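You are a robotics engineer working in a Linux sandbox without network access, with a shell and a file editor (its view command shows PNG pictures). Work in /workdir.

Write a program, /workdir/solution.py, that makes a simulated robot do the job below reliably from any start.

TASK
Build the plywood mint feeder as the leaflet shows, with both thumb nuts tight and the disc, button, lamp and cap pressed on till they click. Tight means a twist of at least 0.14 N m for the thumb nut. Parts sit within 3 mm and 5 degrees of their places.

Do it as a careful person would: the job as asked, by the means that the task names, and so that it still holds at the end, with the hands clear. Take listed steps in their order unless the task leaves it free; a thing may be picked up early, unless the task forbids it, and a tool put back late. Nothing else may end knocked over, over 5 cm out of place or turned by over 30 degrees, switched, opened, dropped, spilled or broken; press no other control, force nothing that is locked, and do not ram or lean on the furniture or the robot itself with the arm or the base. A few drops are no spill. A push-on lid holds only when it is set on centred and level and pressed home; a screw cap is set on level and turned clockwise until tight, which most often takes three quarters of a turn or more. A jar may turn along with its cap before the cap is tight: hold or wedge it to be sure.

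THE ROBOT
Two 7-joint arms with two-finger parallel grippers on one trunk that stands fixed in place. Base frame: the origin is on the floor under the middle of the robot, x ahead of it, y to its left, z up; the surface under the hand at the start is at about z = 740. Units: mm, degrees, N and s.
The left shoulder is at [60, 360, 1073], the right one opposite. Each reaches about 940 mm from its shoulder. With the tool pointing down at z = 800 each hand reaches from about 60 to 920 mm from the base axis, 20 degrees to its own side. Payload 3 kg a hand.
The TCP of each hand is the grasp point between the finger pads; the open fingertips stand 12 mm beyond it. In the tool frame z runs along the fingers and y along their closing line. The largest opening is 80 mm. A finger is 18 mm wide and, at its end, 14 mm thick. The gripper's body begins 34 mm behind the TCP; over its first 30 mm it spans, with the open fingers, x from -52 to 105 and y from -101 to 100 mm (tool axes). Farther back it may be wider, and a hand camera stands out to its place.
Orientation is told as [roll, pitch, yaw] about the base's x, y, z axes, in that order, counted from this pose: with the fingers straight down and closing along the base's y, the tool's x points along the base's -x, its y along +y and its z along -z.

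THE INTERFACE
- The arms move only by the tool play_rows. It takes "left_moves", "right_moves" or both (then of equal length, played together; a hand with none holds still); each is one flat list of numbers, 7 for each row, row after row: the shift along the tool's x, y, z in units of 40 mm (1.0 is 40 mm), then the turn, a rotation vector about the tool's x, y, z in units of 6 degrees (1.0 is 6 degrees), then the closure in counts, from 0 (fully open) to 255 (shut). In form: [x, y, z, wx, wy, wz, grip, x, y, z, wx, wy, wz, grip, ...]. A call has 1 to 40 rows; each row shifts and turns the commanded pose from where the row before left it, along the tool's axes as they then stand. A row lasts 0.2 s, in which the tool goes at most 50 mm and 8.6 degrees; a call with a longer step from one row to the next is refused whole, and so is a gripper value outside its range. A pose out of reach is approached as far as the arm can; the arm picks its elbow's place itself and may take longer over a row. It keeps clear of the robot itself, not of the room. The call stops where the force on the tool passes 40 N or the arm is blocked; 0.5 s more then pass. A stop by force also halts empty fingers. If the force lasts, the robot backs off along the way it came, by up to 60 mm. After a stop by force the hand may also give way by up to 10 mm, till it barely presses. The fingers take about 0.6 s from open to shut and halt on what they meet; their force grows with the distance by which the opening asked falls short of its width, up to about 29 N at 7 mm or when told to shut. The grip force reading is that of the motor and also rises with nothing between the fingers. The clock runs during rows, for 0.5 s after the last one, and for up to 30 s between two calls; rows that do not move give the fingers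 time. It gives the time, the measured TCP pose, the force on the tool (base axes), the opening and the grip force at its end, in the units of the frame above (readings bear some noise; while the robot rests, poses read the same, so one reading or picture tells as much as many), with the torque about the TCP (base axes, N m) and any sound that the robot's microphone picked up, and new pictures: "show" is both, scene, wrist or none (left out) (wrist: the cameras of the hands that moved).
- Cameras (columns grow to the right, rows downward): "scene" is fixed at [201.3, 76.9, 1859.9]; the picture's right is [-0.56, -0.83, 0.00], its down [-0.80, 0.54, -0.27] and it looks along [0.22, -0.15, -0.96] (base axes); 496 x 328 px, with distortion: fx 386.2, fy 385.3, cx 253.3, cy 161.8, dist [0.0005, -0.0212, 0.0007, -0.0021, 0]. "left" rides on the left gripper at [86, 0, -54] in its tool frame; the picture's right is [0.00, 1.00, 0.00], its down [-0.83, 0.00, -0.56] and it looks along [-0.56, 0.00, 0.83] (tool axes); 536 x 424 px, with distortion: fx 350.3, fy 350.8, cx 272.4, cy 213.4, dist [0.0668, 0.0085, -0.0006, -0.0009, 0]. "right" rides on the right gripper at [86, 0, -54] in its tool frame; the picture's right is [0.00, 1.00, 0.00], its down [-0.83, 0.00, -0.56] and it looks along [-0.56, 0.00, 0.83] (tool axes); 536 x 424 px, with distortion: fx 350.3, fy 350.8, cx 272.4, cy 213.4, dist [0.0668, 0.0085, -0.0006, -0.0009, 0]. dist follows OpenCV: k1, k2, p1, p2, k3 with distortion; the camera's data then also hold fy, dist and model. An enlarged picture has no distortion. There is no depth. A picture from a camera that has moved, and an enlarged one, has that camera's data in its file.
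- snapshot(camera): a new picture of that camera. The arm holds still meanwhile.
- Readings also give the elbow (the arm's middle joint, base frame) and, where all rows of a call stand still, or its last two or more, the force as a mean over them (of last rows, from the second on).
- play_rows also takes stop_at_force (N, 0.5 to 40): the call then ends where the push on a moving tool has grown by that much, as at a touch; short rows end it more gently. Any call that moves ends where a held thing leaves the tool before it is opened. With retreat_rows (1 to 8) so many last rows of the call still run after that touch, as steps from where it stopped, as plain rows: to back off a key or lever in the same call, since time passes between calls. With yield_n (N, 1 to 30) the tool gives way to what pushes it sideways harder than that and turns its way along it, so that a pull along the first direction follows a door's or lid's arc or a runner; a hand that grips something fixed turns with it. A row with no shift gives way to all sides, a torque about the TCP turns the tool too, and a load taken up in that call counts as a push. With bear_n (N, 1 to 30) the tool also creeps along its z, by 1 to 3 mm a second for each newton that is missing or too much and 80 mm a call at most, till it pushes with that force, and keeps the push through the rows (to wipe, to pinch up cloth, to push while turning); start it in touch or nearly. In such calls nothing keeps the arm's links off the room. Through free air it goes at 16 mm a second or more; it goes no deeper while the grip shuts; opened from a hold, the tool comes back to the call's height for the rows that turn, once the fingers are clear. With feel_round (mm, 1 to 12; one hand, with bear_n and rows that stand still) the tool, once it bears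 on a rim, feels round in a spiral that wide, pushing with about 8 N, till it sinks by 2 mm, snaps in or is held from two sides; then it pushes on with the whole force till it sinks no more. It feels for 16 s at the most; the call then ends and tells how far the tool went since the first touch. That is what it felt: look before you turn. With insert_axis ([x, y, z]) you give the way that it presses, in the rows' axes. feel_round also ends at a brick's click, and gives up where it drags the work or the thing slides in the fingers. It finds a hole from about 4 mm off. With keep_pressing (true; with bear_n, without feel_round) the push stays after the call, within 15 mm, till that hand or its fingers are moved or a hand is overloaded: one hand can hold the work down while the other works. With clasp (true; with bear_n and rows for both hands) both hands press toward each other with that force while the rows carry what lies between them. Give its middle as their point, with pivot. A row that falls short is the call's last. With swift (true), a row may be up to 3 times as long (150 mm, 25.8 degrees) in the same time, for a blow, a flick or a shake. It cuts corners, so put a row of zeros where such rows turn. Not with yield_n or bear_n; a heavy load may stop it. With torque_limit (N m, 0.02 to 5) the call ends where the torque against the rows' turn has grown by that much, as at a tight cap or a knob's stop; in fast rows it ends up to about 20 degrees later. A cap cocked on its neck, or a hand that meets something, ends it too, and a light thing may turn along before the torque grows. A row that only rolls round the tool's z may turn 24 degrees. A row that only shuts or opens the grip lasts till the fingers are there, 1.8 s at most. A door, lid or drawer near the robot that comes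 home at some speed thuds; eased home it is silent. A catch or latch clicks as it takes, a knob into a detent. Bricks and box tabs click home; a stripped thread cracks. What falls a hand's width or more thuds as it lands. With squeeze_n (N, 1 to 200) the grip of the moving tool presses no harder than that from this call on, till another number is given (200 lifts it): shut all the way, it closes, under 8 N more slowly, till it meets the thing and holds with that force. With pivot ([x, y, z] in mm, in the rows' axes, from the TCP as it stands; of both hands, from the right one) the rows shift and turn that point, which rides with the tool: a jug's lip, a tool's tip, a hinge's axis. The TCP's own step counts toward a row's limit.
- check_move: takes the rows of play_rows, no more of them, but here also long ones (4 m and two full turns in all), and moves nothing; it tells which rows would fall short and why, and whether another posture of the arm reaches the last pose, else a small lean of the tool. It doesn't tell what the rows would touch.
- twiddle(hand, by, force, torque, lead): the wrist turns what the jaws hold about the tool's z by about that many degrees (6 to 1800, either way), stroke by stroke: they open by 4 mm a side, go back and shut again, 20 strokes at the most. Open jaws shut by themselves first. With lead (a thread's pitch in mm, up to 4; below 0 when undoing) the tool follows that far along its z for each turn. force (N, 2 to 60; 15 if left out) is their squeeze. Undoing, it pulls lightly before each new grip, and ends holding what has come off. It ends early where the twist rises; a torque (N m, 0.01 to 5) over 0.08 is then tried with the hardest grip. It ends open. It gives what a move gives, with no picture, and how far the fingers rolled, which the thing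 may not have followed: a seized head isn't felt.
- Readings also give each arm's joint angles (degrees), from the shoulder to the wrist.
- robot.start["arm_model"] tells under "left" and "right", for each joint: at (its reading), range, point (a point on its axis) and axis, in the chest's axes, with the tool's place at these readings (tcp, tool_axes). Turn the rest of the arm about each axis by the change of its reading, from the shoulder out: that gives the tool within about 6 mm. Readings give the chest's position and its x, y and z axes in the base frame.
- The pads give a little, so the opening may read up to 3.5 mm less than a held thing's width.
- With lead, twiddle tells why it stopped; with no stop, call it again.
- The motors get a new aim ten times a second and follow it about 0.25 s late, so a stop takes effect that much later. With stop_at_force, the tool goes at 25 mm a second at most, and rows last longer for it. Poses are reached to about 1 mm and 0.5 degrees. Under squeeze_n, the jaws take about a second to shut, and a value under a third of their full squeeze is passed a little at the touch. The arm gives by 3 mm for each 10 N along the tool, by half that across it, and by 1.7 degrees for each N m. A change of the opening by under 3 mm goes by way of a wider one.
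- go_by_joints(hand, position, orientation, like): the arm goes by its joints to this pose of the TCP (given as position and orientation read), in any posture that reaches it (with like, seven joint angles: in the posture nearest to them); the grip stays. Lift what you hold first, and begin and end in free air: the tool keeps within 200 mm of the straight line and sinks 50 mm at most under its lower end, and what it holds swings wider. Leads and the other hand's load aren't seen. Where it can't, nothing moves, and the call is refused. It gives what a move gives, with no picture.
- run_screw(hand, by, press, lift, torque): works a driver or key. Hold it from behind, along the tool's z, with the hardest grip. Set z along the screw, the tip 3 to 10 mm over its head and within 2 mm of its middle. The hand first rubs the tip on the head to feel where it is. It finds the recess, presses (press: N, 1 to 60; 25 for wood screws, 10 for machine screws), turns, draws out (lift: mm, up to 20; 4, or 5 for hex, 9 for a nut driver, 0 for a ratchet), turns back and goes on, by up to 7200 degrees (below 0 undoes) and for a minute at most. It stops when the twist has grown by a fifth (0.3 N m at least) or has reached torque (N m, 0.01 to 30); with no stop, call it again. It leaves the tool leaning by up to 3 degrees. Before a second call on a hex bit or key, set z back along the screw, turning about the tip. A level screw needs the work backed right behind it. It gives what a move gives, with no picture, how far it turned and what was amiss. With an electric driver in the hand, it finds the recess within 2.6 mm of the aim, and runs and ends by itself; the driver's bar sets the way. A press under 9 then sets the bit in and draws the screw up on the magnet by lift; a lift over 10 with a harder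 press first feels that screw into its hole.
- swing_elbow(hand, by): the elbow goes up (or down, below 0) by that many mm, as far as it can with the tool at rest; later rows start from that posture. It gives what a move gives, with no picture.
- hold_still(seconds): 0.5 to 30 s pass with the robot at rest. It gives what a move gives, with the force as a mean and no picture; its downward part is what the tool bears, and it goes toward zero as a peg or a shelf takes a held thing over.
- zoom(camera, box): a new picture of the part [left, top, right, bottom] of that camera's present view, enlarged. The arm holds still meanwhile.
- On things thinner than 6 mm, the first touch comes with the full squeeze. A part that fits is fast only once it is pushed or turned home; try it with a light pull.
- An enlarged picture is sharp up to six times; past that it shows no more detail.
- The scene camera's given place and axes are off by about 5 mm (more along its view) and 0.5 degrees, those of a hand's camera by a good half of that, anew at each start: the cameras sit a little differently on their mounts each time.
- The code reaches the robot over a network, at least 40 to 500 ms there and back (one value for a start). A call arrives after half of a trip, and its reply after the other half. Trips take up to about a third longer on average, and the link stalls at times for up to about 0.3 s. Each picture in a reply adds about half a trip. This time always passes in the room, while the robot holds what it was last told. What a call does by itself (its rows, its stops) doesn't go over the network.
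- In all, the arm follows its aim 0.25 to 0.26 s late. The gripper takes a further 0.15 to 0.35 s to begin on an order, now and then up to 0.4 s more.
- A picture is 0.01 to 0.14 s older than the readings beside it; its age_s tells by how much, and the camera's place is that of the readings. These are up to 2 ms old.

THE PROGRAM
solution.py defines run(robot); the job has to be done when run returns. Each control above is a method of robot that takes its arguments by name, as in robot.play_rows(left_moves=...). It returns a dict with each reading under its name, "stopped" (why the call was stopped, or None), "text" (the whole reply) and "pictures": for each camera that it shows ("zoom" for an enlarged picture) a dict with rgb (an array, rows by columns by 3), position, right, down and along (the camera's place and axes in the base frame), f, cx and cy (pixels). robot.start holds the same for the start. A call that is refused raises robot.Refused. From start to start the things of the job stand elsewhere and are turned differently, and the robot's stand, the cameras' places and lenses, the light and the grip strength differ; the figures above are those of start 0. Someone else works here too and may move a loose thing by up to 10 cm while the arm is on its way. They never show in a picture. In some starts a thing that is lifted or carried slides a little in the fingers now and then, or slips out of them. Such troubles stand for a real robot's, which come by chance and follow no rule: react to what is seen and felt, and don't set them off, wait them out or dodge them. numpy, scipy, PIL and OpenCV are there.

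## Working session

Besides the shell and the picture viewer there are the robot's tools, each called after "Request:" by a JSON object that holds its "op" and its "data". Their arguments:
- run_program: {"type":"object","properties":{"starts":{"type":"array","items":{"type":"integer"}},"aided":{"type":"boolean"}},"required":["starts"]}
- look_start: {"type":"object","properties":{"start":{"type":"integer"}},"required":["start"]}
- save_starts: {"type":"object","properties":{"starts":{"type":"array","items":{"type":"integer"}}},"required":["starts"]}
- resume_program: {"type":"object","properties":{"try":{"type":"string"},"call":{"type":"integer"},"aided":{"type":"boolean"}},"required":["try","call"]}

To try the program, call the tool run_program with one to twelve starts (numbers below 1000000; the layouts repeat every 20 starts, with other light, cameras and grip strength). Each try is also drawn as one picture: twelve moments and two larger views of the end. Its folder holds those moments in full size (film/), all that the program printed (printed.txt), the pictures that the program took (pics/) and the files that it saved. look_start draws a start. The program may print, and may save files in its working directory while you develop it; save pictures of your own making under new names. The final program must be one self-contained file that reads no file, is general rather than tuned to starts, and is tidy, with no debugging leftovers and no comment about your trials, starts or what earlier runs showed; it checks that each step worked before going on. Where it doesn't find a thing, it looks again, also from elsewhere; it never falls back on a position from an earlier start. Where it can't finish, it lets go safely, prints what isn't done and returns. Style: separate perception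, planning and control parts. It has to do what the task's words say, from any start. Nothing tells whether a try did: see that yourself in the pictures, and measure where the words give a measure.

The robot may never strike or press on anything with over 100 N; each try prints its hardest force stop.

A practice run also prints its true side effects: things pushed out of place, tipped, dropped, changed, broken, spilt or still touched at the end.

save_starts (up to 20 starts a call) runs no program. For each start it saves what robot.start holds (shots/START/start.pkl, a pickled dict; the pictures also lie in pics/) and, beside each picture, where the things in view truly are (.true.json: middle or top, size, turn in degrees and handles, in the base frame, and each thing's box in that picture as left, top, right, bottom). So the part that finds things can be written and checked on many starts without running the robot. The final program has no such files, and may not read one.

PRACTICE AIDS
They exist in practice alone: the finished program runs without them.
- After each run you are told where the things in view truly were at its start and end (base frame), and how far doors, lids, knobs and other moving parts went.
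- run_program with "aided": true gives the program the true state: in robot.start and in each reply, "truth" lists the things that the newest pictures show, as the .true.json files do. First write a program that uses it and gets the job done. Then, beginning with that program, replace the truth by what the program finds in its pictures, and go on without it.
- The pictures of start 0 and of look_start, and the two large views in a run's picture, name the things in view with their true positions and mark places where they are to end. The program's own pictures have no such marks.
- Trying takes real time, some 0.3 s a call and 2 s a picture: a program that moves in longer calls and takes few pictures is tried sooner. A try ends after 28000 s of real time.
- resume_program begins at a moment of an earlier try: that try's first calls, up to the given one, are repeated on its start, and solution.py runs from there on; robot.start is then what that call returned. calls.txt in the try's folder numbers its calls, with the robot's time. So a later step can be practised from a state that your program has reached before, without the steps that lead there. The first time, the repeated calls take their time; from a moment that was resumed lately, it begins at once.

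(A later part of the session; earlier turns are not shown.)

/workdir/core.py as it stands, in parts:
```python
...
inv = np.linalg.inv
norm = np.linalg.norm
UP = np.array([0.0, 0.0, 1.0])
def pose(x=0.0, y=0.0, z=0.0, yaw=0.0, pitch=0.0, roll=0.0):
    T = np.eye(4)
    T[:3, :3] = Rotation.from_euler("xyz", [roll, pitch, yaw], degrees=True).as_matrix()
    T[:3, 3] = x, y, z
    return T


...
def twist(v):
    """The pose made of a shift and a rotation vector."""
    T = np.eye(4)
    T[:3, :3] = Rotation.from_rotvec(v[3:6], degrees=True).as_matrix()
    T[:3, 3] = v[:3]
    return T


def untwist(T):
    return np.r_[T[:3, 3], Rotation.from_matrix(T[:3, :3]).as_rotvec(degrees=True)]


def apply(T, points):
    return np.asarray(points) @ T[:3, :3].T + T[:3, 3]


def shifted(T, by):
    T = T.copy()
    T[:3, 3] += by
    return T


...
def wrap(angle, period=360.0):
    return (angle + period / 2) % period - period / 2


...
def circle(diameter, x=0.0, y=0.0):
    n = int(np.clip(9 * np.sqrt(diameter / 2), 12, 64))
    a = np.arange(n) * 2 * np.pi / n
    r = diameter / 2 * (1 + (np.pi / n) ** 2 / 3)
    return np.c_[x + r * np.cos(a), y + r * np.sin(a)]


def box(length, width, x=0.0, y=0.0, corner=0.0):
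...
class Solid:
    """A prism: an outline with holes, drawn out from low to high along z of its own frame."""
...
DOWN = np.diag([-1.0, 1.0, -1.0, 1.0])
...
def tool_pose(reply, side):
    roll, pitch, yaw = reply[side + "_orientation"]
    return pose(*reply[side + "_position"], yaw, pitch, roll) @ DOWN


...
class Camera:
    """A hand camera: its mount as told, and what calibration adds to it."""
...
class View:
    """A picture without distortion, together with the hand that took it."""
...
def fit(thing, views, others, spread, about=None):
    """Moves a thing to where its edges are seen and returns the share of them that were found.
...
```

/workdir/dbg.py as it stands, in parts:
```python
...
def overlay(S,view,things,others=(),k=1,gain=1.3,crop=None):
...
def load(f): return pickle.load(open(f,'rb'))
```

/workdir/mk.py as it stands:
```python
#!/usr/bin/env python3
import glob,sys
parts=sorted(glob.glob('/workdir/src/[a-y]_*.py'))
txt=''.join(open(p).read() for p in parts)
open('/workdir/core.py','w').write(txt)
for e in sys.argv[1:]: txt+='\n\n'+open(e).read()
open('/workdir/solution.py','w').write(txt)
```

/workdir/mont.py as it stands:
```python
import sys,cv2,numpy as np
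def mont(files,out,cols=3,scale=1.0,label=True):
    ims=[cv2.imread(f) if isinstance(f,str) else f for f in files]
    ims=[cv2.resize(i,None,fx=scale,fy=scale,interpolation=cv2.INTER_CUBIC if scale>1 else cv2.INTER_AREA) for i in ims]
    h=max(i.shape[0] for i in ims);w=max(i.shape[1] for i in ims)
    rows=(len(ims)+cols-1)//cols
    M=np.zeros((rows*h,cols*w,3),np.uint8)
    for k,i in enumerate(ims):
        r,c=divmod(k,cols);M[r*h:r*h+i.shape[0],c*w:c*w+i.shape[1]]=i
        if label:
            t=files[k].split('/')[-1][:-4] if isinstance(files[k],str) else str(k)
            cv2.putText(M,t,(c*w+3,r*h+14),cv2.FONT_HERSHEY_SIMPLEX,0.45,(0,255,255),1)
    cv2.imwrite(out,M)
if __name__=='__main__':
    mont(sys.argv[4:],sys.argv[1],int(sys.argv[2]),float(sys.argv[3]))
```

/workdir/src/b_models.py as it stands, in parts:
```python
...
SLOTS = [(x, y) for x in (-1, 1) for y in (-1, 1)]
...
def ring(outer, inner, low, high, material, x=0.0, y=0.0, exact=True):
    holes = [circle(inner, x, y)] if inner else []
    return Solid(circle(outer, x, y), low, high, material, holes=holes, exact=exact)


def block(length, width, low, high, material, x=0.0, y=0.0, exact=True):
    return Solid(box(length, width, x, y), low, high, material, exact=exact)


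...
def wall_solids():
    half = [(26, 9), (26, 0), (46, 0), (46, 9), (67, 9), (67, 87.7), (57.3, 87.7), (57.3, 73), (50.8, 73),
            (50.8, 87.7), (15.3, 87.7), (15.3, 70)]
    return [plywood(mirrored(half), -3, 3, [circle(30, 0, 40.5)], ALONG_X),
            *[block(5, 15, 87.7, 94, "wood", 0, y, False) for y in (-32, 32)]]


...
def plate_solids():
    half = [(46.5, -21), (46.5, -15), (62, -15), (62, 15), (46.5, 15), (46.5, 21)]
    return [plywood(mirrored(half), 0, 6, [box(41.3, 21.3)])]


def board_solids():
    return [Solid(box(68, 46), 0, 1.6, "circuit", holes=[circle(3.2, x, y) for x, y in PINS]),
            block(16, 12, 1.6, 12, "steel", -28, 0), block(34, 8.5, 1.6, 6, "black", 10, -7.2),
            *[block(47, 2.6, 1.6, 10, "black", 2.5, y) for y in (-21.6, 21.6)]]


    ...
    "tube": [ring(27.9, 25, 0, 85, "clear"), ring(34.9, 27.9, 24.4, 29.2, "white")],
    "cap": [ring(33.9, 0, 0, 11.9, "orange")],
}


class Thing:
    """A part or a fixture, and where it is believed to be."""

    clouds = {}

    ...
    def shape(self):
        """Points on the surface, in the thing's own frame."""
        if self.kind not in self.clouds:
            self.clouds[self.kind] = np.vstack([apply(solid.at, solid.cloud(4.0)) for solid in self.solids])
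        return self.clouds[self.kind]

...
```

View /workdir/v/a.png

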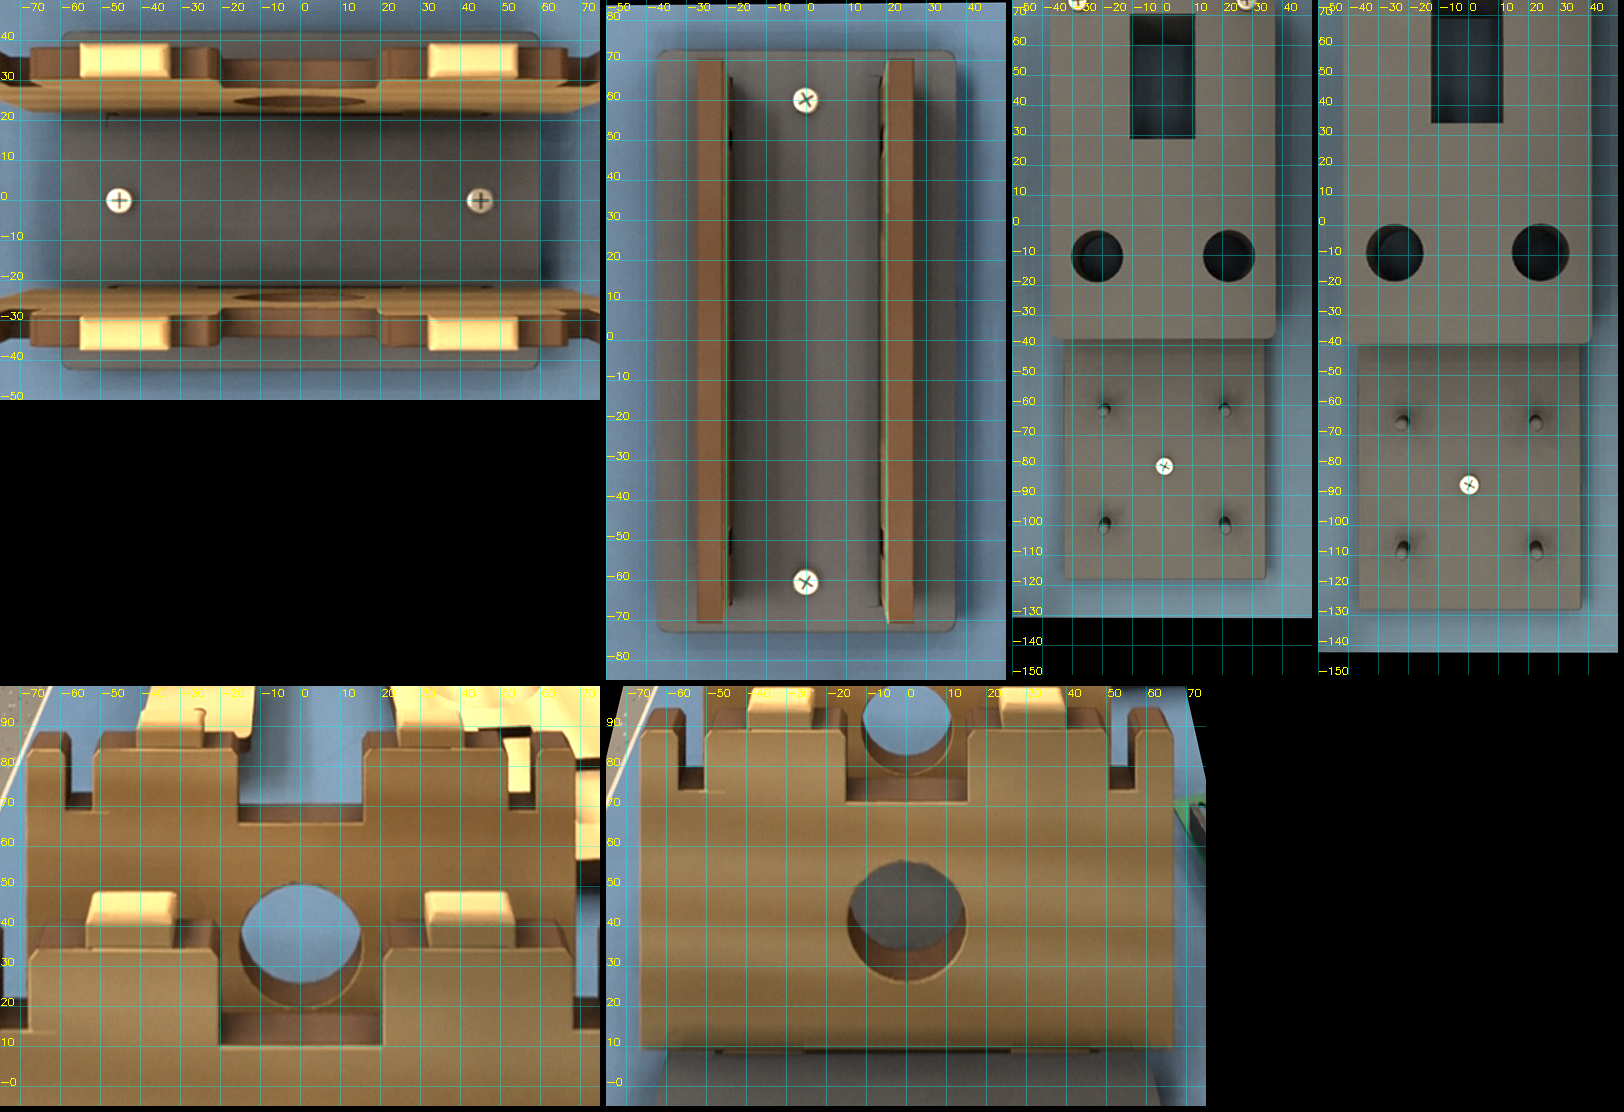

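```bash
cd /workdir && python3 - <<'E'
s=open('src/b_models.py').read()
def rep(a,b):
    global s
    assert a in s,a
    s=s.replace(a,b)
rep('''(67, 87.7), (57.3, 87.7), (57.3, 73), (50.8, 73),
            (50.8, 87.7), (15.3, 87.7), (15.3, 70)]''','''(67, 86), (65, 88), (59, 88), (57.3, 86), (57.3, 73),
            (50.8, 73), (50.8, 86), (49, 88), (17, 88), (15.3, 86), (15.3, 70)]''')
rep('block(5, 15, 87.7, 94','block(5, 15, 88, 94')
rep('box(41.3, 21.3)','box(41, 21)')
rep('''block(16, 12, 1.6, 12, "steel", -28, 0), block(34, 8.5, 1.6, 6, "black", 10, -7.2),
            *[block(47, 2.6, 1.6, 10, "black", 2.5, y) for y in (-21.6, 21.6)]]''','''block(15.8, 11.8, 1.6, 12, "steel", -28, 0), block(33.9, 8.5, 1.6, 5.6, "black", 10.1, -7.2),
            *[block(45.8, 2.6, 1.6, 9.8, "black", 2.2, y) for y in (-21, 21)]]''')
rep('''    "cap": [ring(33.9, 0, 0, 11.9, "orange")],
''','''    "cap": [ring(33.9, 0, 0, 11.9, "orange")],
    "wall rack": [Solid(box(84, 119, corner=3), 0, 12, "rack")],
    "brace rack": [Solid(box(145, 74, corner=4), 0, 12, "rack")],
    "holder": [Solid(box(74, 124, corner=3), 0, 30, "grey",
                     holes=[box(21.5, 41.5, 0, 25), circle(17, -22, -35), circle(17, 22, -35)]),
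               block(70, 120, 0, 3, "black", exact=False), block(74, 90, 0, 5, "grey", 0, -107),
               *[ring(5, 0, 5, 13, "grey", 22 * x, -110 + 21 * y, False) for x, y in SLOTS]],
''')
open('src/b_models.py','w').write(s)
E
cat > src/f_control.py <<'E'


# ======================================================================================
# Control
# ======================================================================================

SIGN = {"left": 1, "right": -1}


def heading(T, side):
    """The hand's turn about the vertical, counted so that it stays within the wrist's range, and its lean."""
    x, y, z, w = Rotation.from_matrix((T @ DOWN)[:3, :3]).as_quat()
    yaw = np.degrees(2 * np.arctan2(z, w))
    lean = untwist(pose(yaw=-yaw) @ T @ DOWN)[3:5]
    middle = np.degrees(np.arctan2(T[1, 3] - 360 * SIGN[side], T[0, 3] - 60)) - 45 * SIGN[side]
    return middle + wrap(yaw - middle), lean, wrap(yaw - middle)


def line(start, goal, side, step=45.0, turn=8.0):
    """Poses, one for each row, on the straight way between two poses, with a gentle start and end."""
    a, b = (np.r_[T[:3, 3], heading(T, side)[0], heading(T, side)[1]] for T in (start, goal))
    n = max(norm((b - a)[:3]) / step, (abs(b[3] - a[3]) + norm((b - a)[4:])) / turn)
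    shares = np.r_[0.4, np.ones(max(0, int(np.ceil(n - 0.8)))), 0.4] if n > 0.4 else np.ones(1)
    between = a + np.outer(np.cumsum(shares) / shares.sum(), b - a)
    return [pose(*v[:4]) @ twist([0, 0, 0, v[4], v[5], 0]) @ DOWN for v in between]


class Hand:
    """One arm with its gripper and its camera."""

    def __init__(self, robot, side, readings):
        self.robot, self.side, self.readings = robot, side, readings
        self.camera = Camera(readings, side)
        self.closure = 0
        self.bias = np.zeros(3)

    def reading(self, name):
        return np.array(self.readings[f"{self.side}_{name}"])

    @property
    def tool(self):
        return shifted(tool_pose(self.readings, self.side), self.bias)

    @property
    def width(self):
        return float(self.reading("width"))

    def rows(self, path):
        steps = [untwist(inv(a) @ b) for a, b in zip([self.tool] + path, path)]
        return [[*map(float, v / [40, 40, 40, 6, 6, 6]), self.closure] for v in steps]

    def send(self, rows, **options):
        for first in range(0, len(rows), 40):
            moves = [number for row in rows[first:first + 40] for number in row]
            reply = self.robot.play_rows(**{self.side + "_moves": moves}, **options)
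            self.readings.update(reply)
            if reply["stopped"]:
                break
        return reply

    def route(self, goals, step=45.0):
        goals = [self.tool, *goals]
        return [T for a, b in zip(goals, goals[1:]) for T in line(a, b, self.side, step)]

    def move(self, *goals, step=45.0, **options):
        return self.send(self.rows(self.route(goals, step)), **options)

    def wait(self, rows=2, **options):
        return self.send([[0.0] * 6 + [self.closure]] * rows, **options)

    def settle(self, goal, point=(0, 0, 0), within=0.25, turned=0.2, tries=6):
        """Corrects the pose till a point of the tool is sideways where the goal wants it."""
        for _ in range(tries):
            off = apply(self.tool, point) - apply(goal, point)
            if norm(off[:2]) < within and abs(off[2]) < 1.5 and norm(untwist(inv(goal) @ self.tool)[3:]) < turned:
                return True
            self.move(goal)
        return False

    def open(self, width):
        self.closure = int(np.clip(round(255 * (1 - width / 80)), 0, 255))
        return self.wait(1)

    def shut(self, **options):
        self.closure = 255
        return self.wait(1, **options)

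    def view(self, picture):
        view = View(picture, self.camera, self.width)
        self.bias += 0.3 * (view.tool[:3, 3] - self.tool[:3, 3])
        return view

    def look(self, points=None):
        """A picture, enlarged to the part of the view that holds these points."""
        lens = self.camera.lens
        size = np.array(lens["rgb"].shape[1::-1], float)
        if points is not None:
            local = apply(inv(self.tool @ self.camera.mount @ twist(self.camera.error)), points)
            pixels = np.clip(local[:, :2] / np.maximum(local[:, 2:], 1) * lens["f"] + [lens["cx"], lens["cy"]], 0, size)
            half = size / 2 * max(((np.ptp(pixels, axis=0) + 24) / size).max(), 1 / 5)
            if half[0] < 0.45 * size[0]:
                centre = np.clip((pixels.min(0) + pixels.max(0)) / 2, half, size - 1 - half)
                corners = [float(v) for v in (*(centre - half), *(centre + half))]
                return self.view(self.robot.zoom(camera=self.side, box=corners)["pictures"]["zoom"])
        return self.view(self.robot.snapshot(camera=self.side)["pictures"][self.side])
E
cat > exp0.py <<'E'
# ---- development harness for start 0 ----
import sys,os,json,time,pickle,types;sys.path.insert(0,'/workdir')
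import dbg
S=types.SimpleNamespace(**globals())
class Spy:
    def __init__(s,r,n=0): s.r=r;s.n=n;s.start=r.start;s.Refused=r.Refused;s.loud=False
    def __getattr__(s,k):
        f=getattr(s.r,k)
        def g(**a):
            s.n+=1;r=f(**a)
            t=r.get('text','');x=[l for l in t.split('\n') if any(w in l.lower() for w in('sound','heard','click','thud','crack','felt','feel','stopped','touch','rolled','twist'))]
            if x and k not in('zoom','snapshot'): print('   [%d %s]'%(s.n,k),' | '.join(x)[:400])
            return r
        return g
INIT={'base':(480.1,-39.2,740,-93.68),'deck':(385.5,-290.2,762,-90),'bridge':(332.4,-40,756,0),'servo':(455.4,-451.6,740,-150.6),'button':(632.5,-433.8,740,0),'tube':(628.3,-367,740,0),'nut':(591.3,-467.7,740,0),'nut2':(375,-406,740,0),'spacer':(649.6,-254.5,740,0),'spacer2':(289,-85,740,0),'cap':(638,-92,740,0),'lamp':(281.6,-176,740,0),'dish':(624.4,-5.5,740,0),'disc':(625.4,156.7,740,-115.7),'board':(488.8,149.6,750,-101.1),'battery':(523.3,308.1,740,94),'plate':(460,305,756,-90),'brace':(338,305,743,-90),'brace2':(382,305,743,-90),'wall':(370,175,743,-90),'wall2':(370,125,743,-90),'wall rack':(370,150,740,-90),'brace rack':(360,305,740,-90),'holder':(535,-265,740,0)}
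class X:
    def __init__(s,robot,ck=None):
        st=dbg.load('/workdir/shots/0/start.pkl');s.rd=dict(st);s.robot=Spy(robot)
        s.H={k:Hand(s.robot,k,s.rd) for k in SIGN};s.rd.update(robot.start)
        L,R=s.H['left'].camera,s.H['right'].camera
        R.offset=np.array([1,-.4,-.5]);L.offset=np.array([-.2,.1,.3]);L.error=np.array([-1.87,2.41,4.07,-0.03,0.13,-0.41]);R.error=np.array([0.28,0.95,9.41,-0.19,0.07,-0.15])
        s.W={n:Thing(n.strip('2'),pose(*v)) for n,v in INIT.items()};s.on={};s.k=0;s.G=None
        if ck:
            d=dbg.load(ck);s.robot.n=d['n'];s.on=d['on'];s.G=d.get('G')
            for n,T in d['W'].items(): s.W[n].T=T
            for k in SIGN: s.H[k].closure=d['c'][k]
    def ck(s,name):
        s.H['left'].wait(1)
        pickle.dump(dict(n=s.robot.n,on=s.on,G=s.G,W={n:t.T for n,t in s.W.items()},c={k:h.closure for k,h in s.H.items()}),open(f'ck_{name}.pkl','wb'));print('CK',name,s.robot.n)
    def others(s,*t): return [o for o in s.W.values() if o not in t]
    def save(s,v,things,tag):
        s.k+=1;cv2.imwrite(f'o{s.k:02d}_{tag}.png',dbg.overlay(S,v,things,s.others(*things)))
        pickle.dump((dict(rgb=v.raw.astype(np.uint8),focus=v.focus,centre=v.centre,told=v.told,width=v.width,side='left' if v.camera is s.H['left'].camera else 'right'),{n:t.T for n,t in s.W.items()}),open(f'o{s.k:02d}_{tag}.pkl','wb'))
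    def setbase(s,T):
        s.W['base'].T=T
        for n,P in s.on.items(): s.W[n].T=T@P
    def high(s,T,z=990): T=T.copy();T[2,3]=max(T[2,3],z);return T
    def travel(s,h,T,z=990): 
        r=h.move(s.high(h.tool,z),s.high(T,z),T);e=untwist(inv(T)@h.tool)
        if norm(e[:3])>3 or norm(e[3:])>2: print('  travel off',e,r['stopped'])
    def park(s,h): 
        if abs(h.tool[1,3])<430: s.travel(h,pose(420,450*SIGN[h.side],1050)@DOWN)
    def pick(s,side,n,g,gap,hover=65,lift=60,**o):
        h=s.H[side];t=s.W[n];s.park(s.H['left' if side=='right' else 'right'])
        h.closure=0;s.travel(h,shifted(t.T@g,hover*UP))
        v=h.look(t.cloud);T0=t.T;q=fit(t,[v],s.others(t),[3,3,.01,.01,.01,0 if t.kind in('button','tube','nut','spacer','cap','lamp','dish') else 2]);s.save(v,[t],n+'_see')
        print(n,'seen',untwist(inv(T0)@t.T),'q%.2f'%q)
        G=t.T@g;h.open(gap);h.move(shifted(G,12*UP),step=25);h.move(G,stop_at_force=8);h.settle(G,within=.4,turned=.4,tries=3)
        h.shut(**o);print('  shut w',h.width,'F',h.reading('contact_force'),'M',h.reading('moment'),'gf',h.reading('gripper_force'),'off',untwist(inv(G)@h.tool))
        s.G=inv(g);h.move(shifted(G,12*UP),step=8);h.move(shifted(G,lift*UP),step=25);h.wait(3)
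        print('  lifted w',h.width,'F',h.reading('contact_force'),'M',h.reading('moment'))
    def inhand(s,h,n,v,spread=(1,.3,1,.5,1.5,.5)):
        t=s.W[n];t.T=v.tool@s.G;q=fit(t,[v],s.others(t),spread,v.tool);G=inv(v.tool)@t.T
        print('  in hand',untwist(G@inv(s.G)),'q%.2f'%q);s.G=G
    def hover(s,side,n,P,hover=55,spread=(1,.3,1,.5,1.5,.5),ref='base',z=990):
        h=s.H[side];t=s.W[n];b=s.W['base'];r=s.W[ref]
        s.travel(h,shifted(b.T@P@inv(s.G),hover*UP),z);t.T=h.tool@s.G
        v=h.look(t.cloud);s.inhand(h,n,v,spread);s.save(v,[t],n+'_hand')
        v=h.look();T0=r.T;q=fit(r,[v],s.others(r),[1.5,1.5,.3,.01,.01,1]);print('  '+ref,untwist(inv(T0)@r.T),'q%.2f'%q);s.setbase(r.T@inv(T0)@(T0 if r is b else b.T));s.save(v,[r],n+'_ref')
    def state(s,h,goal,tag):
        e=untwist(inv(goal)@h.tool);print('  ',tag,'above %.2f'%(h.tool[2,3]-goal[2,3]),'side',e[:2],'rot',e[3:],'F',h.reading('contact_force'),'M',h.reading('moment'),'w',h.width)
    def insert(s,side,n,P,depth,press=8,feel=True):
        h=s.H[side];goal=s.W['base'].T@P@inv(s.G);A=shifted(goal,(depth+3)*UP);pt=apply(s.G,(0,0,0))
        h.move(A,step=20);n0=s.robot.n;ok=h.settle(A,pt);s.state(h,goal,'settled %s %d'%(ok,s.robot.n-n0))
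        h.move(shifted(goal,-1.5*UP),step=2,stop_at_force=5);s.state(h,goal,'down')
        if feel and h.tool[2,3]-goal[2,3]>1.5: r=h.wait(5,bear_n=press,feel_round=3);s.state(h,goal,'felt')
        else: h.wait(6,bear_n=press);s.state(h,goal,'pressed')
        return goal
    def leave(s,side,n,P,gap,hover=60):
        h=s.H[side];t=s.W[n];h.open(gap);h.move(shifted(h.tool,15*UP),step=10);h.move(shifted(h.tool,(hover-15)*UP))
        s.on[n]=P;s.setbase(s.W['base'].T);v=h.look(t.cloud);T0=t.T
        q=fit(t,[v],s.others(t),[1,1,1,1,1,0 if t.kind in('button','tube','nut','spacer','cap','lamp','dish') else 1]);print('  placed',n,untwist(inv(T0)@t.T),'q%.2f'%q);s.save(v,[t],n+'_done');t.T=T0
def g(x=0,y=0,z=0,yaw=0,pitch=0): return pose(x,y,z,yaw,pitch)@DOWN
E
cat > e1.py <<'E'
def run(robot):
    x=X(robot)
    x.pick('left','dish',g(z=19,yaw=0),66);P=pose(-10,-36,7,yaw=93.7)
    x.hover('left','dish',P,spread=(1,.3,1,.5,1.5,0));x.insert('left','dish',P,5,5);x.leave('left','dish',P,60);x.ck('dish')
    x.pick('left','battery',g(0,1.5,18.5,yaw=-90),42);P=pose(-78,0,7,yaw=180)
    P=pose(-78,0,7)
    x.ck('bat0')
E
python3 mk.py exp0.py e1.py && python3 -c "import solution"
```

```text
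(no output)
```

Request:
{"op": "run_program", "data": {"starts": [0]}}

```text
start 0: the program ran to its end; ended at 59 s after 43 calls; force stops 0; side effects: fd battery is still touched; picture: runs/009_start0/film.png
truly, at the start (base frame, mm): feeder base middle [480.0, -39.0, 751.0], turned -94.0 degrees; side wall middle [370.0, 175.0, 790.0], turned -90.0 degrees; cross brace middle [338.0, 305.0, 758.0], turned -90.0 degrees; side wall middle [370.0, 125.0, 790.0], turned -90.0 degrees; cross brace middle [382.0, 305.0, 758.0], turned -90.0 degrees; servo plate middle [460.0, 305.0, 759.0], turned -90.0 degrees; controller board middle [489.0, 151.0, 756.0], turned -101.0 degrees; block battery middle [523.0, 308.0, 749.0], turned 94.0 degrees; catch dish middle [624.0, -5.0, 750.0], turned -93.0 degrees; hopper bridge middle [332.0, -40.0, 759.0], turned 0.0 degrees; feeder deck middle [385.0, -290.0, 785.0], turned -90.0 degrees; servo middle [455.0, -451.0, 766.0], turned -151.0 degrees; spacer middle [649.0, -254.0, 752.0], turned 100.0 degrees; spacer middle [289.0, -85.0, 752.0], turned 11.0 degrees; hopper tube middle [628.0, -367.0, 782.0], turned 48.0 degrees; start button middle [632.0, -434.0, 756.0], turned -32.0 degrees
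truly, at the end (base frame, mm): feeder base middle [480.0, -39.0, 751.0], turned -94.0 degrees; side wall middle [370.0, 175.0, 790.0], turned -90.0 degrees; cross brace middle [338.0, 305.0, 758.0], turned -90.0 degrees; side wall middle [370.0, 125.0, 790.0], turned -90.0 degrees; cross brace middle [382.0, 305.0, 758.0], turned -90.0 degrees; controller board middle [489.0, 151.0, 756.0], turned -101.0 degrees; block battery middle [523.0, 309.0, 808.0], turned 94.0 degrees; catch dish middle [445.0, -26.0, 757.0], turned -93.0 degrees; hopper bridge middle [332.0, -40.0, 759.0], turned 0.0 degrees; feeder deck middle [385.0, -290.0, 785.0], turned -90.0 degrees; servo middle [455.0, -451.0, 766.0], turned -151.0 degrees; spacer middle [649.0, -254.0, 752.0], turned 100.0 degrees; spacer middle [289.0, -85.0, 752.0], turned 11.0 degrees; hopper tube middle [628.0, -367.0, 782.0], turned 48.0 degrees; start button middle [632.0, -434.0, 756.0], turned -32.0 degrees; pilot lamp middle [281.0, -176.0, 756.0], turned 117.0 degrees
dish seen [-0.13 -0.18 -0.   -0.    0.    0.  ] q0.90
  shut w 51.3 F [ 0.1 -0.8 -0.5] M [ 0.03 -0.01 -0.01] gf 28.8 off [ 0.23  0.13 -0.18 -0.   -0.    0.  ]
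  lifted w 51.3 F [ 0.3 -0.4  0.6] M [0.   0.   0.02]
  in hand [-0.47 -0.34  0.37  0.15  0.45  0.  ] q0.86
  base [-0.02 -0.04 -0.43  0.   -0.    0.06] q0.71
   settled False 6 above 7.75 side [0.25 0.12] rot [ 0.35  0.15 -0.02] F [-0.6 -0.7 -0.3] M [ 0.    0.01 -0.03] w 51.3
   down above 0.15 side [-0.2  0.4] rot [-0.05 -0.05 -0.02] F [-0.1  0.9  3.1] M [-0.01  0.06  0.01] w 51.3
   pressed above 0.05 side [-0.39  0.2 ] rot [-0.05  0.05 -0.02] F [-1.3  0.5  5.5] M [-0.03  0.08 -0.01] w 51.3
  placed dish [ 0.29 -0.   -0.03 -0.07 -0.19 -0.  ] q0.89
CK dish 30
battery seen [-0.11 -0.69 -0.   -0.   -0.    0.26] q0.55
  shut w 25.8 F [ 0.4 -0.9  0. ] M [-0.01 -0.02 -0.01] gf 28.7 off [ 0.44 -0.63 -0.79  0.1   0.3  -0.04]
  lifted w 25.8 F [-0.1 -0.9  0.1] M [ 0.   -0.02  0.01]
CK bat0 43
```

```bash
cd /workdir && tail -4 runs/009_start0/calls.txt | cut -c1-200; cat > e1.py <<'E'
def run(robot):
    x=X(robot,'/workdir/runs/009_start0/ck_bat0.pkl')
    def rest(side,n,P,depth,gap,press=8,**k):
        x.hover(side,n,P,**k);x.insert(side,n,P,depth,press);x.leave(side,n,P,gap);x.ck(n)
    rest('left','battery',pose(-78,0,7),5,36)
    x.pick('left','board',g(-1,0,9,yaw=-90),80);rest('left','board',pose(0,34,17),5,78,5)
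    x.pick('left','wall2',g(0,0,65,yaw=90),18,lift=110);rest('left','wall2',pose(50,0,3),9,16,z=1020)
    x.pick('left','wall',g(0,0,65,yaw=90),18,lift=110);rest('left','wall',pose(-50,0,3),9,16,z=1020)
    x.pick('left','brace2',g(0,0,24,yaw=0),18);rest('left','brace2',pose(0,54,61),30,16)
    x.pick('left','brace',g(0,0,24,yaw=0),18);rest('left','brace',pose(0,-54,61),30,16)
    x.pick('left','plate',g(0,0,10,yaw=0),54);rest('left','plate',pose(0,0,73),18,48)
    x.pick('right','servo',g(0,0,40,yaw=180),34);rest('right','servo',pose(0,0,52),27,28)
E
python3 mk.py exp0.py e1.py
```

```text
40 55.3 s play_rows
41 56.8 s play_rows
42 58.1 s play_rows
43 58.9 s play_rows
```

Request:
{"op": "resume_program", "data": {"try": "009_start0", "call": 43}}

```text
start 0: the program ran to its end; ended at 393 s after 212 calls; force stops 0; side effects: none; picture: runs/010_start0/film.png
truly, at the start (base frame, mm): feeder base middle [480.0, -39.0, 751.0], turned -94.0 degrees; side wall middle [370.0, 175.0, 790.0], turned -90.0 degrees; cross brace middle [338.0, 305.0, 758.0], turned -90.0 degrees; side wall middle [370.0, 125.0, 790.0], turned -90.0 degrees; cross brace middle [382.0, 305.0, 758.0], turned -90.0 degrees; servo plate middle [460.0, 305.0, 759.0], turned -90.0 degrees; controller board middle [489.0, 151.0, 756.0], turned -101.0 degrees; block battery middle [523.0, 308.0, 749.0], turned 94.0 degrees; catch dish middle [624.0, -5.0, 750.0], turned -93.0 degrees; hopper bridge middle [332.0, -40.0, 759.0], turned 0.0 degrees; feeder deck middle [385.0, -290.0, 785.0], turned -90.0 degrees; servo middle [455.0, -451.0, 766.0], turned -151.0 degrees; spacer middle [649.0, -254.0, 752.0], turned 100.0 degrees; spacer middle [289.0, -85.0,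 752.0], turned 11.0 degrees; hopper tube middle [628.0, -367.0, 782.0], turned 48.0 degrees; start button middle [632.0, -434.0, 756.0], turned -32.0 degrees
truly, at the end (base frame, mm): feeder base middle [473.0, -38.0, 751.0], turned -94.0 degrees; side wall middle [477.0, 12.0, 791.0], turned -94.0 degrees; cross brace middle [338.0, 305.0, 758.0], turned -90.0 degrees; side wall middle [470.0, -88.0, 791.0], turned -94.0 degrees; cross brace middle [527.0, -42.0, 817.0], turned -94.0 degrees; servo plate middle [473.0, -38.0, 817.0], turned -94.0 degrees; controller board middle [507.0, -40.0, 763.0], turned -94.0 degrees; block battery middle [478.0, 39.0, 756.0], turned -95.0 degrees; catch dish middle [438.0, -26.0, 757.0], turned -92.0 degrees; hopper bridge middle [332.0, -40.0, 759.0], turned 0.0 degrees; feeder deck middle [385.0, -290.0, 785.0], turned -90.0 degrees; servo middle [473.0, -38.0, 819.0], turned -95.0 degrees; spacer middle [649.0, -254.0, 752.0], turned 100.0 degrees; spacer middle [289.0, -85.0, 752.0], turned 11.0 degrees; hopper tube middle [628.0, -367.0, 782.0], turned 48.0 degrees; start button middle [632.0, -434.0, 756.0], turned -32.0 degrees
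.34  -0.3    0.2    0.3 ]
  lifted w 0.0 F [-0.1 -0.2  0.6] M [ 0.   -0.01  0.01]
  in hand [-1.38 -0.09 -0.3   0.09 -1.93 -0.26] q0.31
  base [-0.   -0.27  0.22  0.   -0.   -0.01] q0.96
   settled False 6 above 33.01 side [1.2  0.13] rot [-0.12  0.17 -0.01] F [0.1 0.7 0.4] M [ 0.02 -0.02 -0.01] w 0.0
   down above -1.09 side [-0.4   0.72] rot [ 0.18 -0.23 -0.11] F [ 0.9 -0.9 -0.2] M [-0.04  0.02  0.01] w 0.0
   pressed above -19.59 side [-0.95  0.39] rot [ 0.18 -0.23 -0.11] F [ 0.4 -0.5 -0.7] M [ 0.04 -0.01  0.03] w 0.0
  placed brace [-0.06 -0.26 -0.62  0.12  0.86 -0.42] q0.09
CK brace 198
plate seen [-0.43 -0.19 -0.    0.    0.    0.11] q0.93
  shut w 41.2 F [ 0.3 -0.4 -0.3] M [ 0.02  0.02 -0.03] gf 29.4 off [0.49 0.24 0.53 0.2  0.5  0.01]
  lifted w 41.2 F [ 0.7  1.1 -0.9] M [0.   0.01 0.02]
  in hand [-0.47 -0.39 -0.42 -0.02 -0.63  0.  ] q0.95
  base [ 0.4  -0.22 -0.15  0.   -0.   -0.12] q0.82
   settled False 6 above 21.28 side [0.16 0.24] rot [-0.53  0.17  0.04] F [-0.1  0.6 -0.2] M [-0.02  0.02 -0.03] w 41.2
   [221 play_rows] stopped in row 13 (left hand): the force on the tool changed by as much as was asked; the commanded pose now lies on the row's line, as far along as the tool got
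   down above 0.98 side [-0.5  -0.22] rot [ 0.17 -0.03 -0.06] F [-0.3 -0.7 -0.5] M [-0.01 -0.04  0.03] w 41.2
   pressed above 0.88 side [-0.59 -0.11] rot [ 0.07 -0.13 -0.06] F [-1.7  0.6  8.7] M [ 0.07  0.01 -0.02] w 41.2
  placed plate [ 0.52 -0.07  0.64  0.16 -0.12 -0.03] q0.91
CK plate 227
servo seen [ 0.15 -0.37 -0.   -0.   -0.   -0.37] q0.84
  shut w 19.2 F [-0.1 -0.7  0.1] M [ 0.   -0.01 -0.04] gf 28.7 off [-0.01 -0.2  -0.13  0.1  -0.1   0.23]
  lifted w 19.2 F [ 0.5  0.2 -0.1] M [-0.02 -0.04 -0.02]
  in hand [-0.16 -0.31 -0.31 -0.37 -1.18  0.05] q0.77
  base [ 0.5   1.1  -0.1  -0.   -0.   -0.15] q0.53
   settled False 6 above 29.91 side [ 0.43 -0.22] rot [0.02 0.12 0.44] F [ 0.  -0.1 -0.2] M [0.02 0.02 0.05] w 19.2
   [249 play_rows] stopped in row 17 (right hand): the force on the tool changed by as much as was asked; the commanded pose now lies on the row's line, as far along as the tool got
   down above 1.71 side [ 0.33 -0.38] rot [ 0.23 -0.18 -0.06] F [-0.6 -0.7 -0.1] M [ 0.02  0.   -0.01] w 19.2
   [250 play_rows] the right tool went since the first touch: [-2.5, 2.2, -0.3]
   felt above 1.41 side [-1.67  2.3 ] rot [-0.07 -0.68  0.14] F [-2.7  0.9  5.2] M [ 0.13 -0.05  0.04] w 19.2
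  placed servo [ 0.63 -2.57  1.13  0.09 -0.66  0.08] q0.91
CK servo 255
```

```bash
cd /workdir && head -80 runs/010_start0/printed.txt | cut -c1-200 | grep -v "stopped in row"; cd runs/010_start0; python3 ../../mont.py ../../v/a.png 5 0.7 $(ls o*.png | head -25); ls o*.png | tr '\n' ' '
```

```text
  in hand [-0.65 -0.29 -0.8  -0.03  2.85  0.65] q0.84
  base [-0.86  0.2   0.16 -0.    0.   -0.09] q0.69
   settled False 6 above 8.03 side [-0.52  0.19] rot [ 0.38 -0.15  0.35] F [ 0.6 -0.7 -0.3] M [-0.01 -0.04  0.01] w 25.8
   down above 2.13 side [-0.    0.68] rot [ 0.15  0.35 -0.25] F [-0.7  0.8  0.9] M [ 0.03 -0.04  0.01] w 25.8
   [55 play_rows] the left tool went since the first touch: [-4.3, 2.5, -0.7]
   felt above 1.33 side [-3.9  -1.91] rot [-0.05  0.65  2.04] F [-3.6 -1.3  9.6] M [ 0.01 -0.12  0.09] w 25.8
  placed battery [-1.59 -3.13  0.33  1.13 -0.15 -1.14] q0.63
CK battery 60
board seen [-0.65  0.28 -0.    0.    0.   -0.01] q0.68
  shut w 68.8 F [ 0.  -0.1 -0.3] M [ 0.02  0.03 -0.01] gf 29.0 off [ 0.53  0.39  0.43 -0.3  -0.1   0.09]
  lifted w 68.8 F [ 0.3  0.1 -0.2] M [-0.03  0.    0.03]
  in hand [-1.   -0.36 -0.11  0.27  0.02 -0.15] q0.66
  base [-1.14 -4.37 -0.11  0.   -0.   -0.71] q0.65
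   settled False 6 above 8.33 side [ 0.94 -0.63] rot [-0.33  0.12 -0.17] F [ 0.2 -0.1 -0.7] M [-0.03 -0.01 -0.02] w 68.8
   down above 0.23 side [-0.18  0.43] rot [0.17 0.02 0.23] F [-0.7  0.8  0.5] M [-0.02  0.    0.02] w 68.8
   pressed above 0.23 side [0.12 0.4 ] rot [ 0.07 -0.08  0.13] F [-1.3  4.1  6.9] M [-0.12  0.08  0.13] w 68.8
  placed board [ 0.62 -0.02  0.27  0.1  -0.1  -0.13] q0.79
CK board 89
wall2 seen [ 0.07  0.25  0.   -0.   -0.    0.11] q0.96
  shut w 5.7 F [ 0.5 -0.2  0.2] M [0.   0.   0.02] gf 28.7 off [0.02 0.26 0.44 0.1  0.1  0.21]
  lifted w 5.7 F [ 0.   0.3 -0.4] M [ 0.01  0.03 -0.02]
  in hand [-0.6  -0.25 -0.13  0.05  0.04 -0.24] q0.98
  base [ 0.92 -0.27 -0.05 -0.   -0.   -0.  ] q0.95
   settled False 6 above 12.23 side [0.17 0.33] rot [ 0.05  0.24 -0.16] F [ 0.7  1.  -0.8] M [ 0.03  0.01 -0.02] w 5.7
   down above 0.93 side [ 0.03 -0.17] rot [-0.15 -0.36 -0.17] F [-0.7  1.8  0. ] M [0.01 0.07 0.04] w 5.7
   pressed above 0.63 side [-0.38 -0.34] rot [-0.25 -0.26 -0.17] F [-2.5  2.3  7.7] M [ 0.14  0.19 -0.02] w 5.7
  placed wall2 [ 0.39 -0.55  0.8  -0.25 -0.06  0.03] q0.90
CK wall2 117
wall seen [ 0.24  0.41  0.   -0.   -0.    0.1 ] q0.96
  shut w 5.8 F [-0.4 -0.1 -0.3] M [-0.01  0.02  0.01] gf 29.4 off [-0.03  0.23  0.11 -0.    0.2  -0.1 ]
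  lifted w 5.8 F [-0.3 -0.7 -0.1] M [-0.01  0.01 -0.01]
  in hand [ 0.21 -0.28  0.2   0.03 -0.03 -0.2 ] q0.98
  base [-0.36  0.56 -0.4  -0.    0.    0.04] q0.91
   settled True 5 above 12.77 side [0.15 0.11] rot [ 0.03  0.07 -0.09] F [-0.3 -0.2  0.1] M [ 0.    0.01 -0.01] w 5.8
   down above 0.97 side [ 0.48 -0.72] rot [-0.07  0.07  0.01] F [ 0.1 -0.6 -0.4] M [0.02 0.05 0.05] w 5.8
   pressed above 0.97 side [ 0.27 -0.8 ] rot [-0.17  0.07  0.31] F [-2.   2.4  6.8] M [0.08 0.09 0.07] w 5.8
  placed wall [ 0.45 -0.88  1.41 -0.02 -0.05 -0.34] q0.95
CK wall 142
brace2 seen [-2.26 -0.31  0.    0.   -0.    0.34] q0.66
  shut w 5.5 F [ 0.6 -0.4 -0.7] M [-0.04 -0.01 -0.04] gf 29.7 off [ 0.05  0.38  0.08  0.2  -0.2  -0.16]
  lifted w 5.8 F [ 0.4 -0.1 -0.4] M [-0.04  0.   -0.02]
  in hand [-2.34 -0.26  0.68  0.1   0.14 -0.24] q0.86
  base [-0.61 -0.62  0.68 -0.   -0.   -0.05] q0.87
   settled False 6 above 32.29 side [-0.35  0.6 ] rot [-0.2  -0.26  0.32] F [ 0.1 -0.1  0.1] M [-0.04  0.   -0.01] w 5.8
   down above 0.39 side [-1.4   0.24] rot [ 0.2  -0.06 -0.18] F [-1.5  1.1  2.9] M [-0.02  0.    0.  ] w 5.8
   pressed above 0.39 side [-1.69  0.36] rot [ 0.1  -0.06 -0.18] F [-3.7  0.3  8.1] M [ 0.03  0.04 -0.04] w 5.8
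  placed brace2 [1.35 0.19 0.4  0.21 0.05 0.1 ] q1.00
CK brace2 169
brace seen [-2.41 -0.2   0.   -0.    0.    0.1 ] q0.87
  shut w 0.0 F [ 0.4  0.4 -0.6] M [-0.01  0.01  0.  ] gf 22.0 off [ -1.62   0.79 -49.34  -0.3    0.2    0.3 ]
  lifted w 0.0 F [-0.1 -0.2  0.6] M [ 0.   -0.01  0.01]
  in hand [-1.38 -0.09 -0.3   0.09 -1.93 -0.26] q0.31
  base [-0.   -0.27  0.22  0.   -0.   -0.01] q0.96
   settled False 6 above 33.01 side [1.2  0.13] rot [-0.12  0.17 -0.01] F [0.1 0.7 0.4] M [ 0.02 -0.02 -0.01] w 0.0
   down above -1.09 side [-0.4   0.72] rot [ 0.18 -0.23 -0.11] F [ 0.9 -0.9 -0.2] M [-0.04  0.02  0.01] w 0.0
   pressed above -19.59 side [-0.95  0.39] rot [ 0.18 -0.23 -0.11] F [ 0.4 -0.5 -0.7] M [ 0.04 -0.01  0.03] w 0.0
  placed brace [-0.06 -0.26 -0.62  0.12  0.86 -0.42] q0.09
CK brace 198
plate seen [-0.43 -0.19 -0.    0.    0.    0.11] q0.93
  shut w 41.2 F [ 0.3 -0.4 -0.3] M [ 0.02  0.02 -0.03] gf 29.4 off [0.49 0.24 0.53 0.2  0.5  0.01]
  lifted w 41.2 F [ 0.7  1.1 -0.9] M [0.   0.01 0.02]
  in hand [-0.47 -0.39 -0.42 -0.02 -0.63  0.  ] q0.95
  base [ 0.4  -0.22 -0.15  0.   -0.   -0.12] q0.82
   settled False 6 above 21.28 side [0.16 0.24] rot [-0.53  0.17  0.04] F [-0.1  0.6 -0.2] M [-0.02  0.02 -0.03] w 41.2
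   down above 0.98 side [-0.5  -0.22] rot [ 0.17 -0.03 -0.06] F [-0.3 -0.7 -0.5] M [-0.01 -0.04  0.03] w 41.2
   pressed above 0.88 side [-0.59 -0.11] rot [ 0.07 -0.13 -0.06] F [-1.7  0.6  8.7] M [ 0.07  0.01 -0.02] w 41.2
  placed plate [ 0.52 -0.07  0.64  0.16 -0.12 -0.03] q0.91
CK plate 227
servo seen [ 0.15 -0.37 -0.   -0.   -0.   -0.37] q0.84
  shut w 19.2 F [-0.1 -0.7  0.1] M [ 0.   -0.01 -0.04] gf 28.7 off [-0.01 -0.2  -0.13  0.1  -0.1   0.23]
  lifted w 19.2 F [ 0.5  0.2 -0.1] M [-0.02 -0.04 -0.02]
  in hand [-0.16 -0.31 -0.31 -0.37 -1.18  0.05] q0.77
  base [ 0.5   1.1  -0.1  -0.   -0.   -0.15] q0.53
   settled False 6 above 29.91 side [ 0.43 -0.22] rot [0.02 0.12 0.44] F [ 0.  -0.1 -0.2] M [0.02 0.02 0.05] w 19.2
o01_battery_hand.png o02_battery_ref.png o03_battery_done.png o04_board_see.png o05_board_hand.png o06_board_ref.png o07_board_done.png o08_wall2_see.png o09_wall2_hand.png o10_wall2_ref.png o11_wall2_done.png o12_wall_see.png o13_wall_hand.png o14_wall_ref.png o15_wall_done.png o16_brace2_see.png o17_brace2_hand.png o18_brace2_ref.png o19_brace2_done.png o20_brace_see.png o21_brace_hand.png o22_brace_ref.png o23_brace_done.png o24_plate_see.png o25_plate_hand.png o26_plate_ref.png o27_plate_done.png o28_servo_see.png o29_servo_hand.png o30_servo_ref.png o31_servo_done.png 
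```

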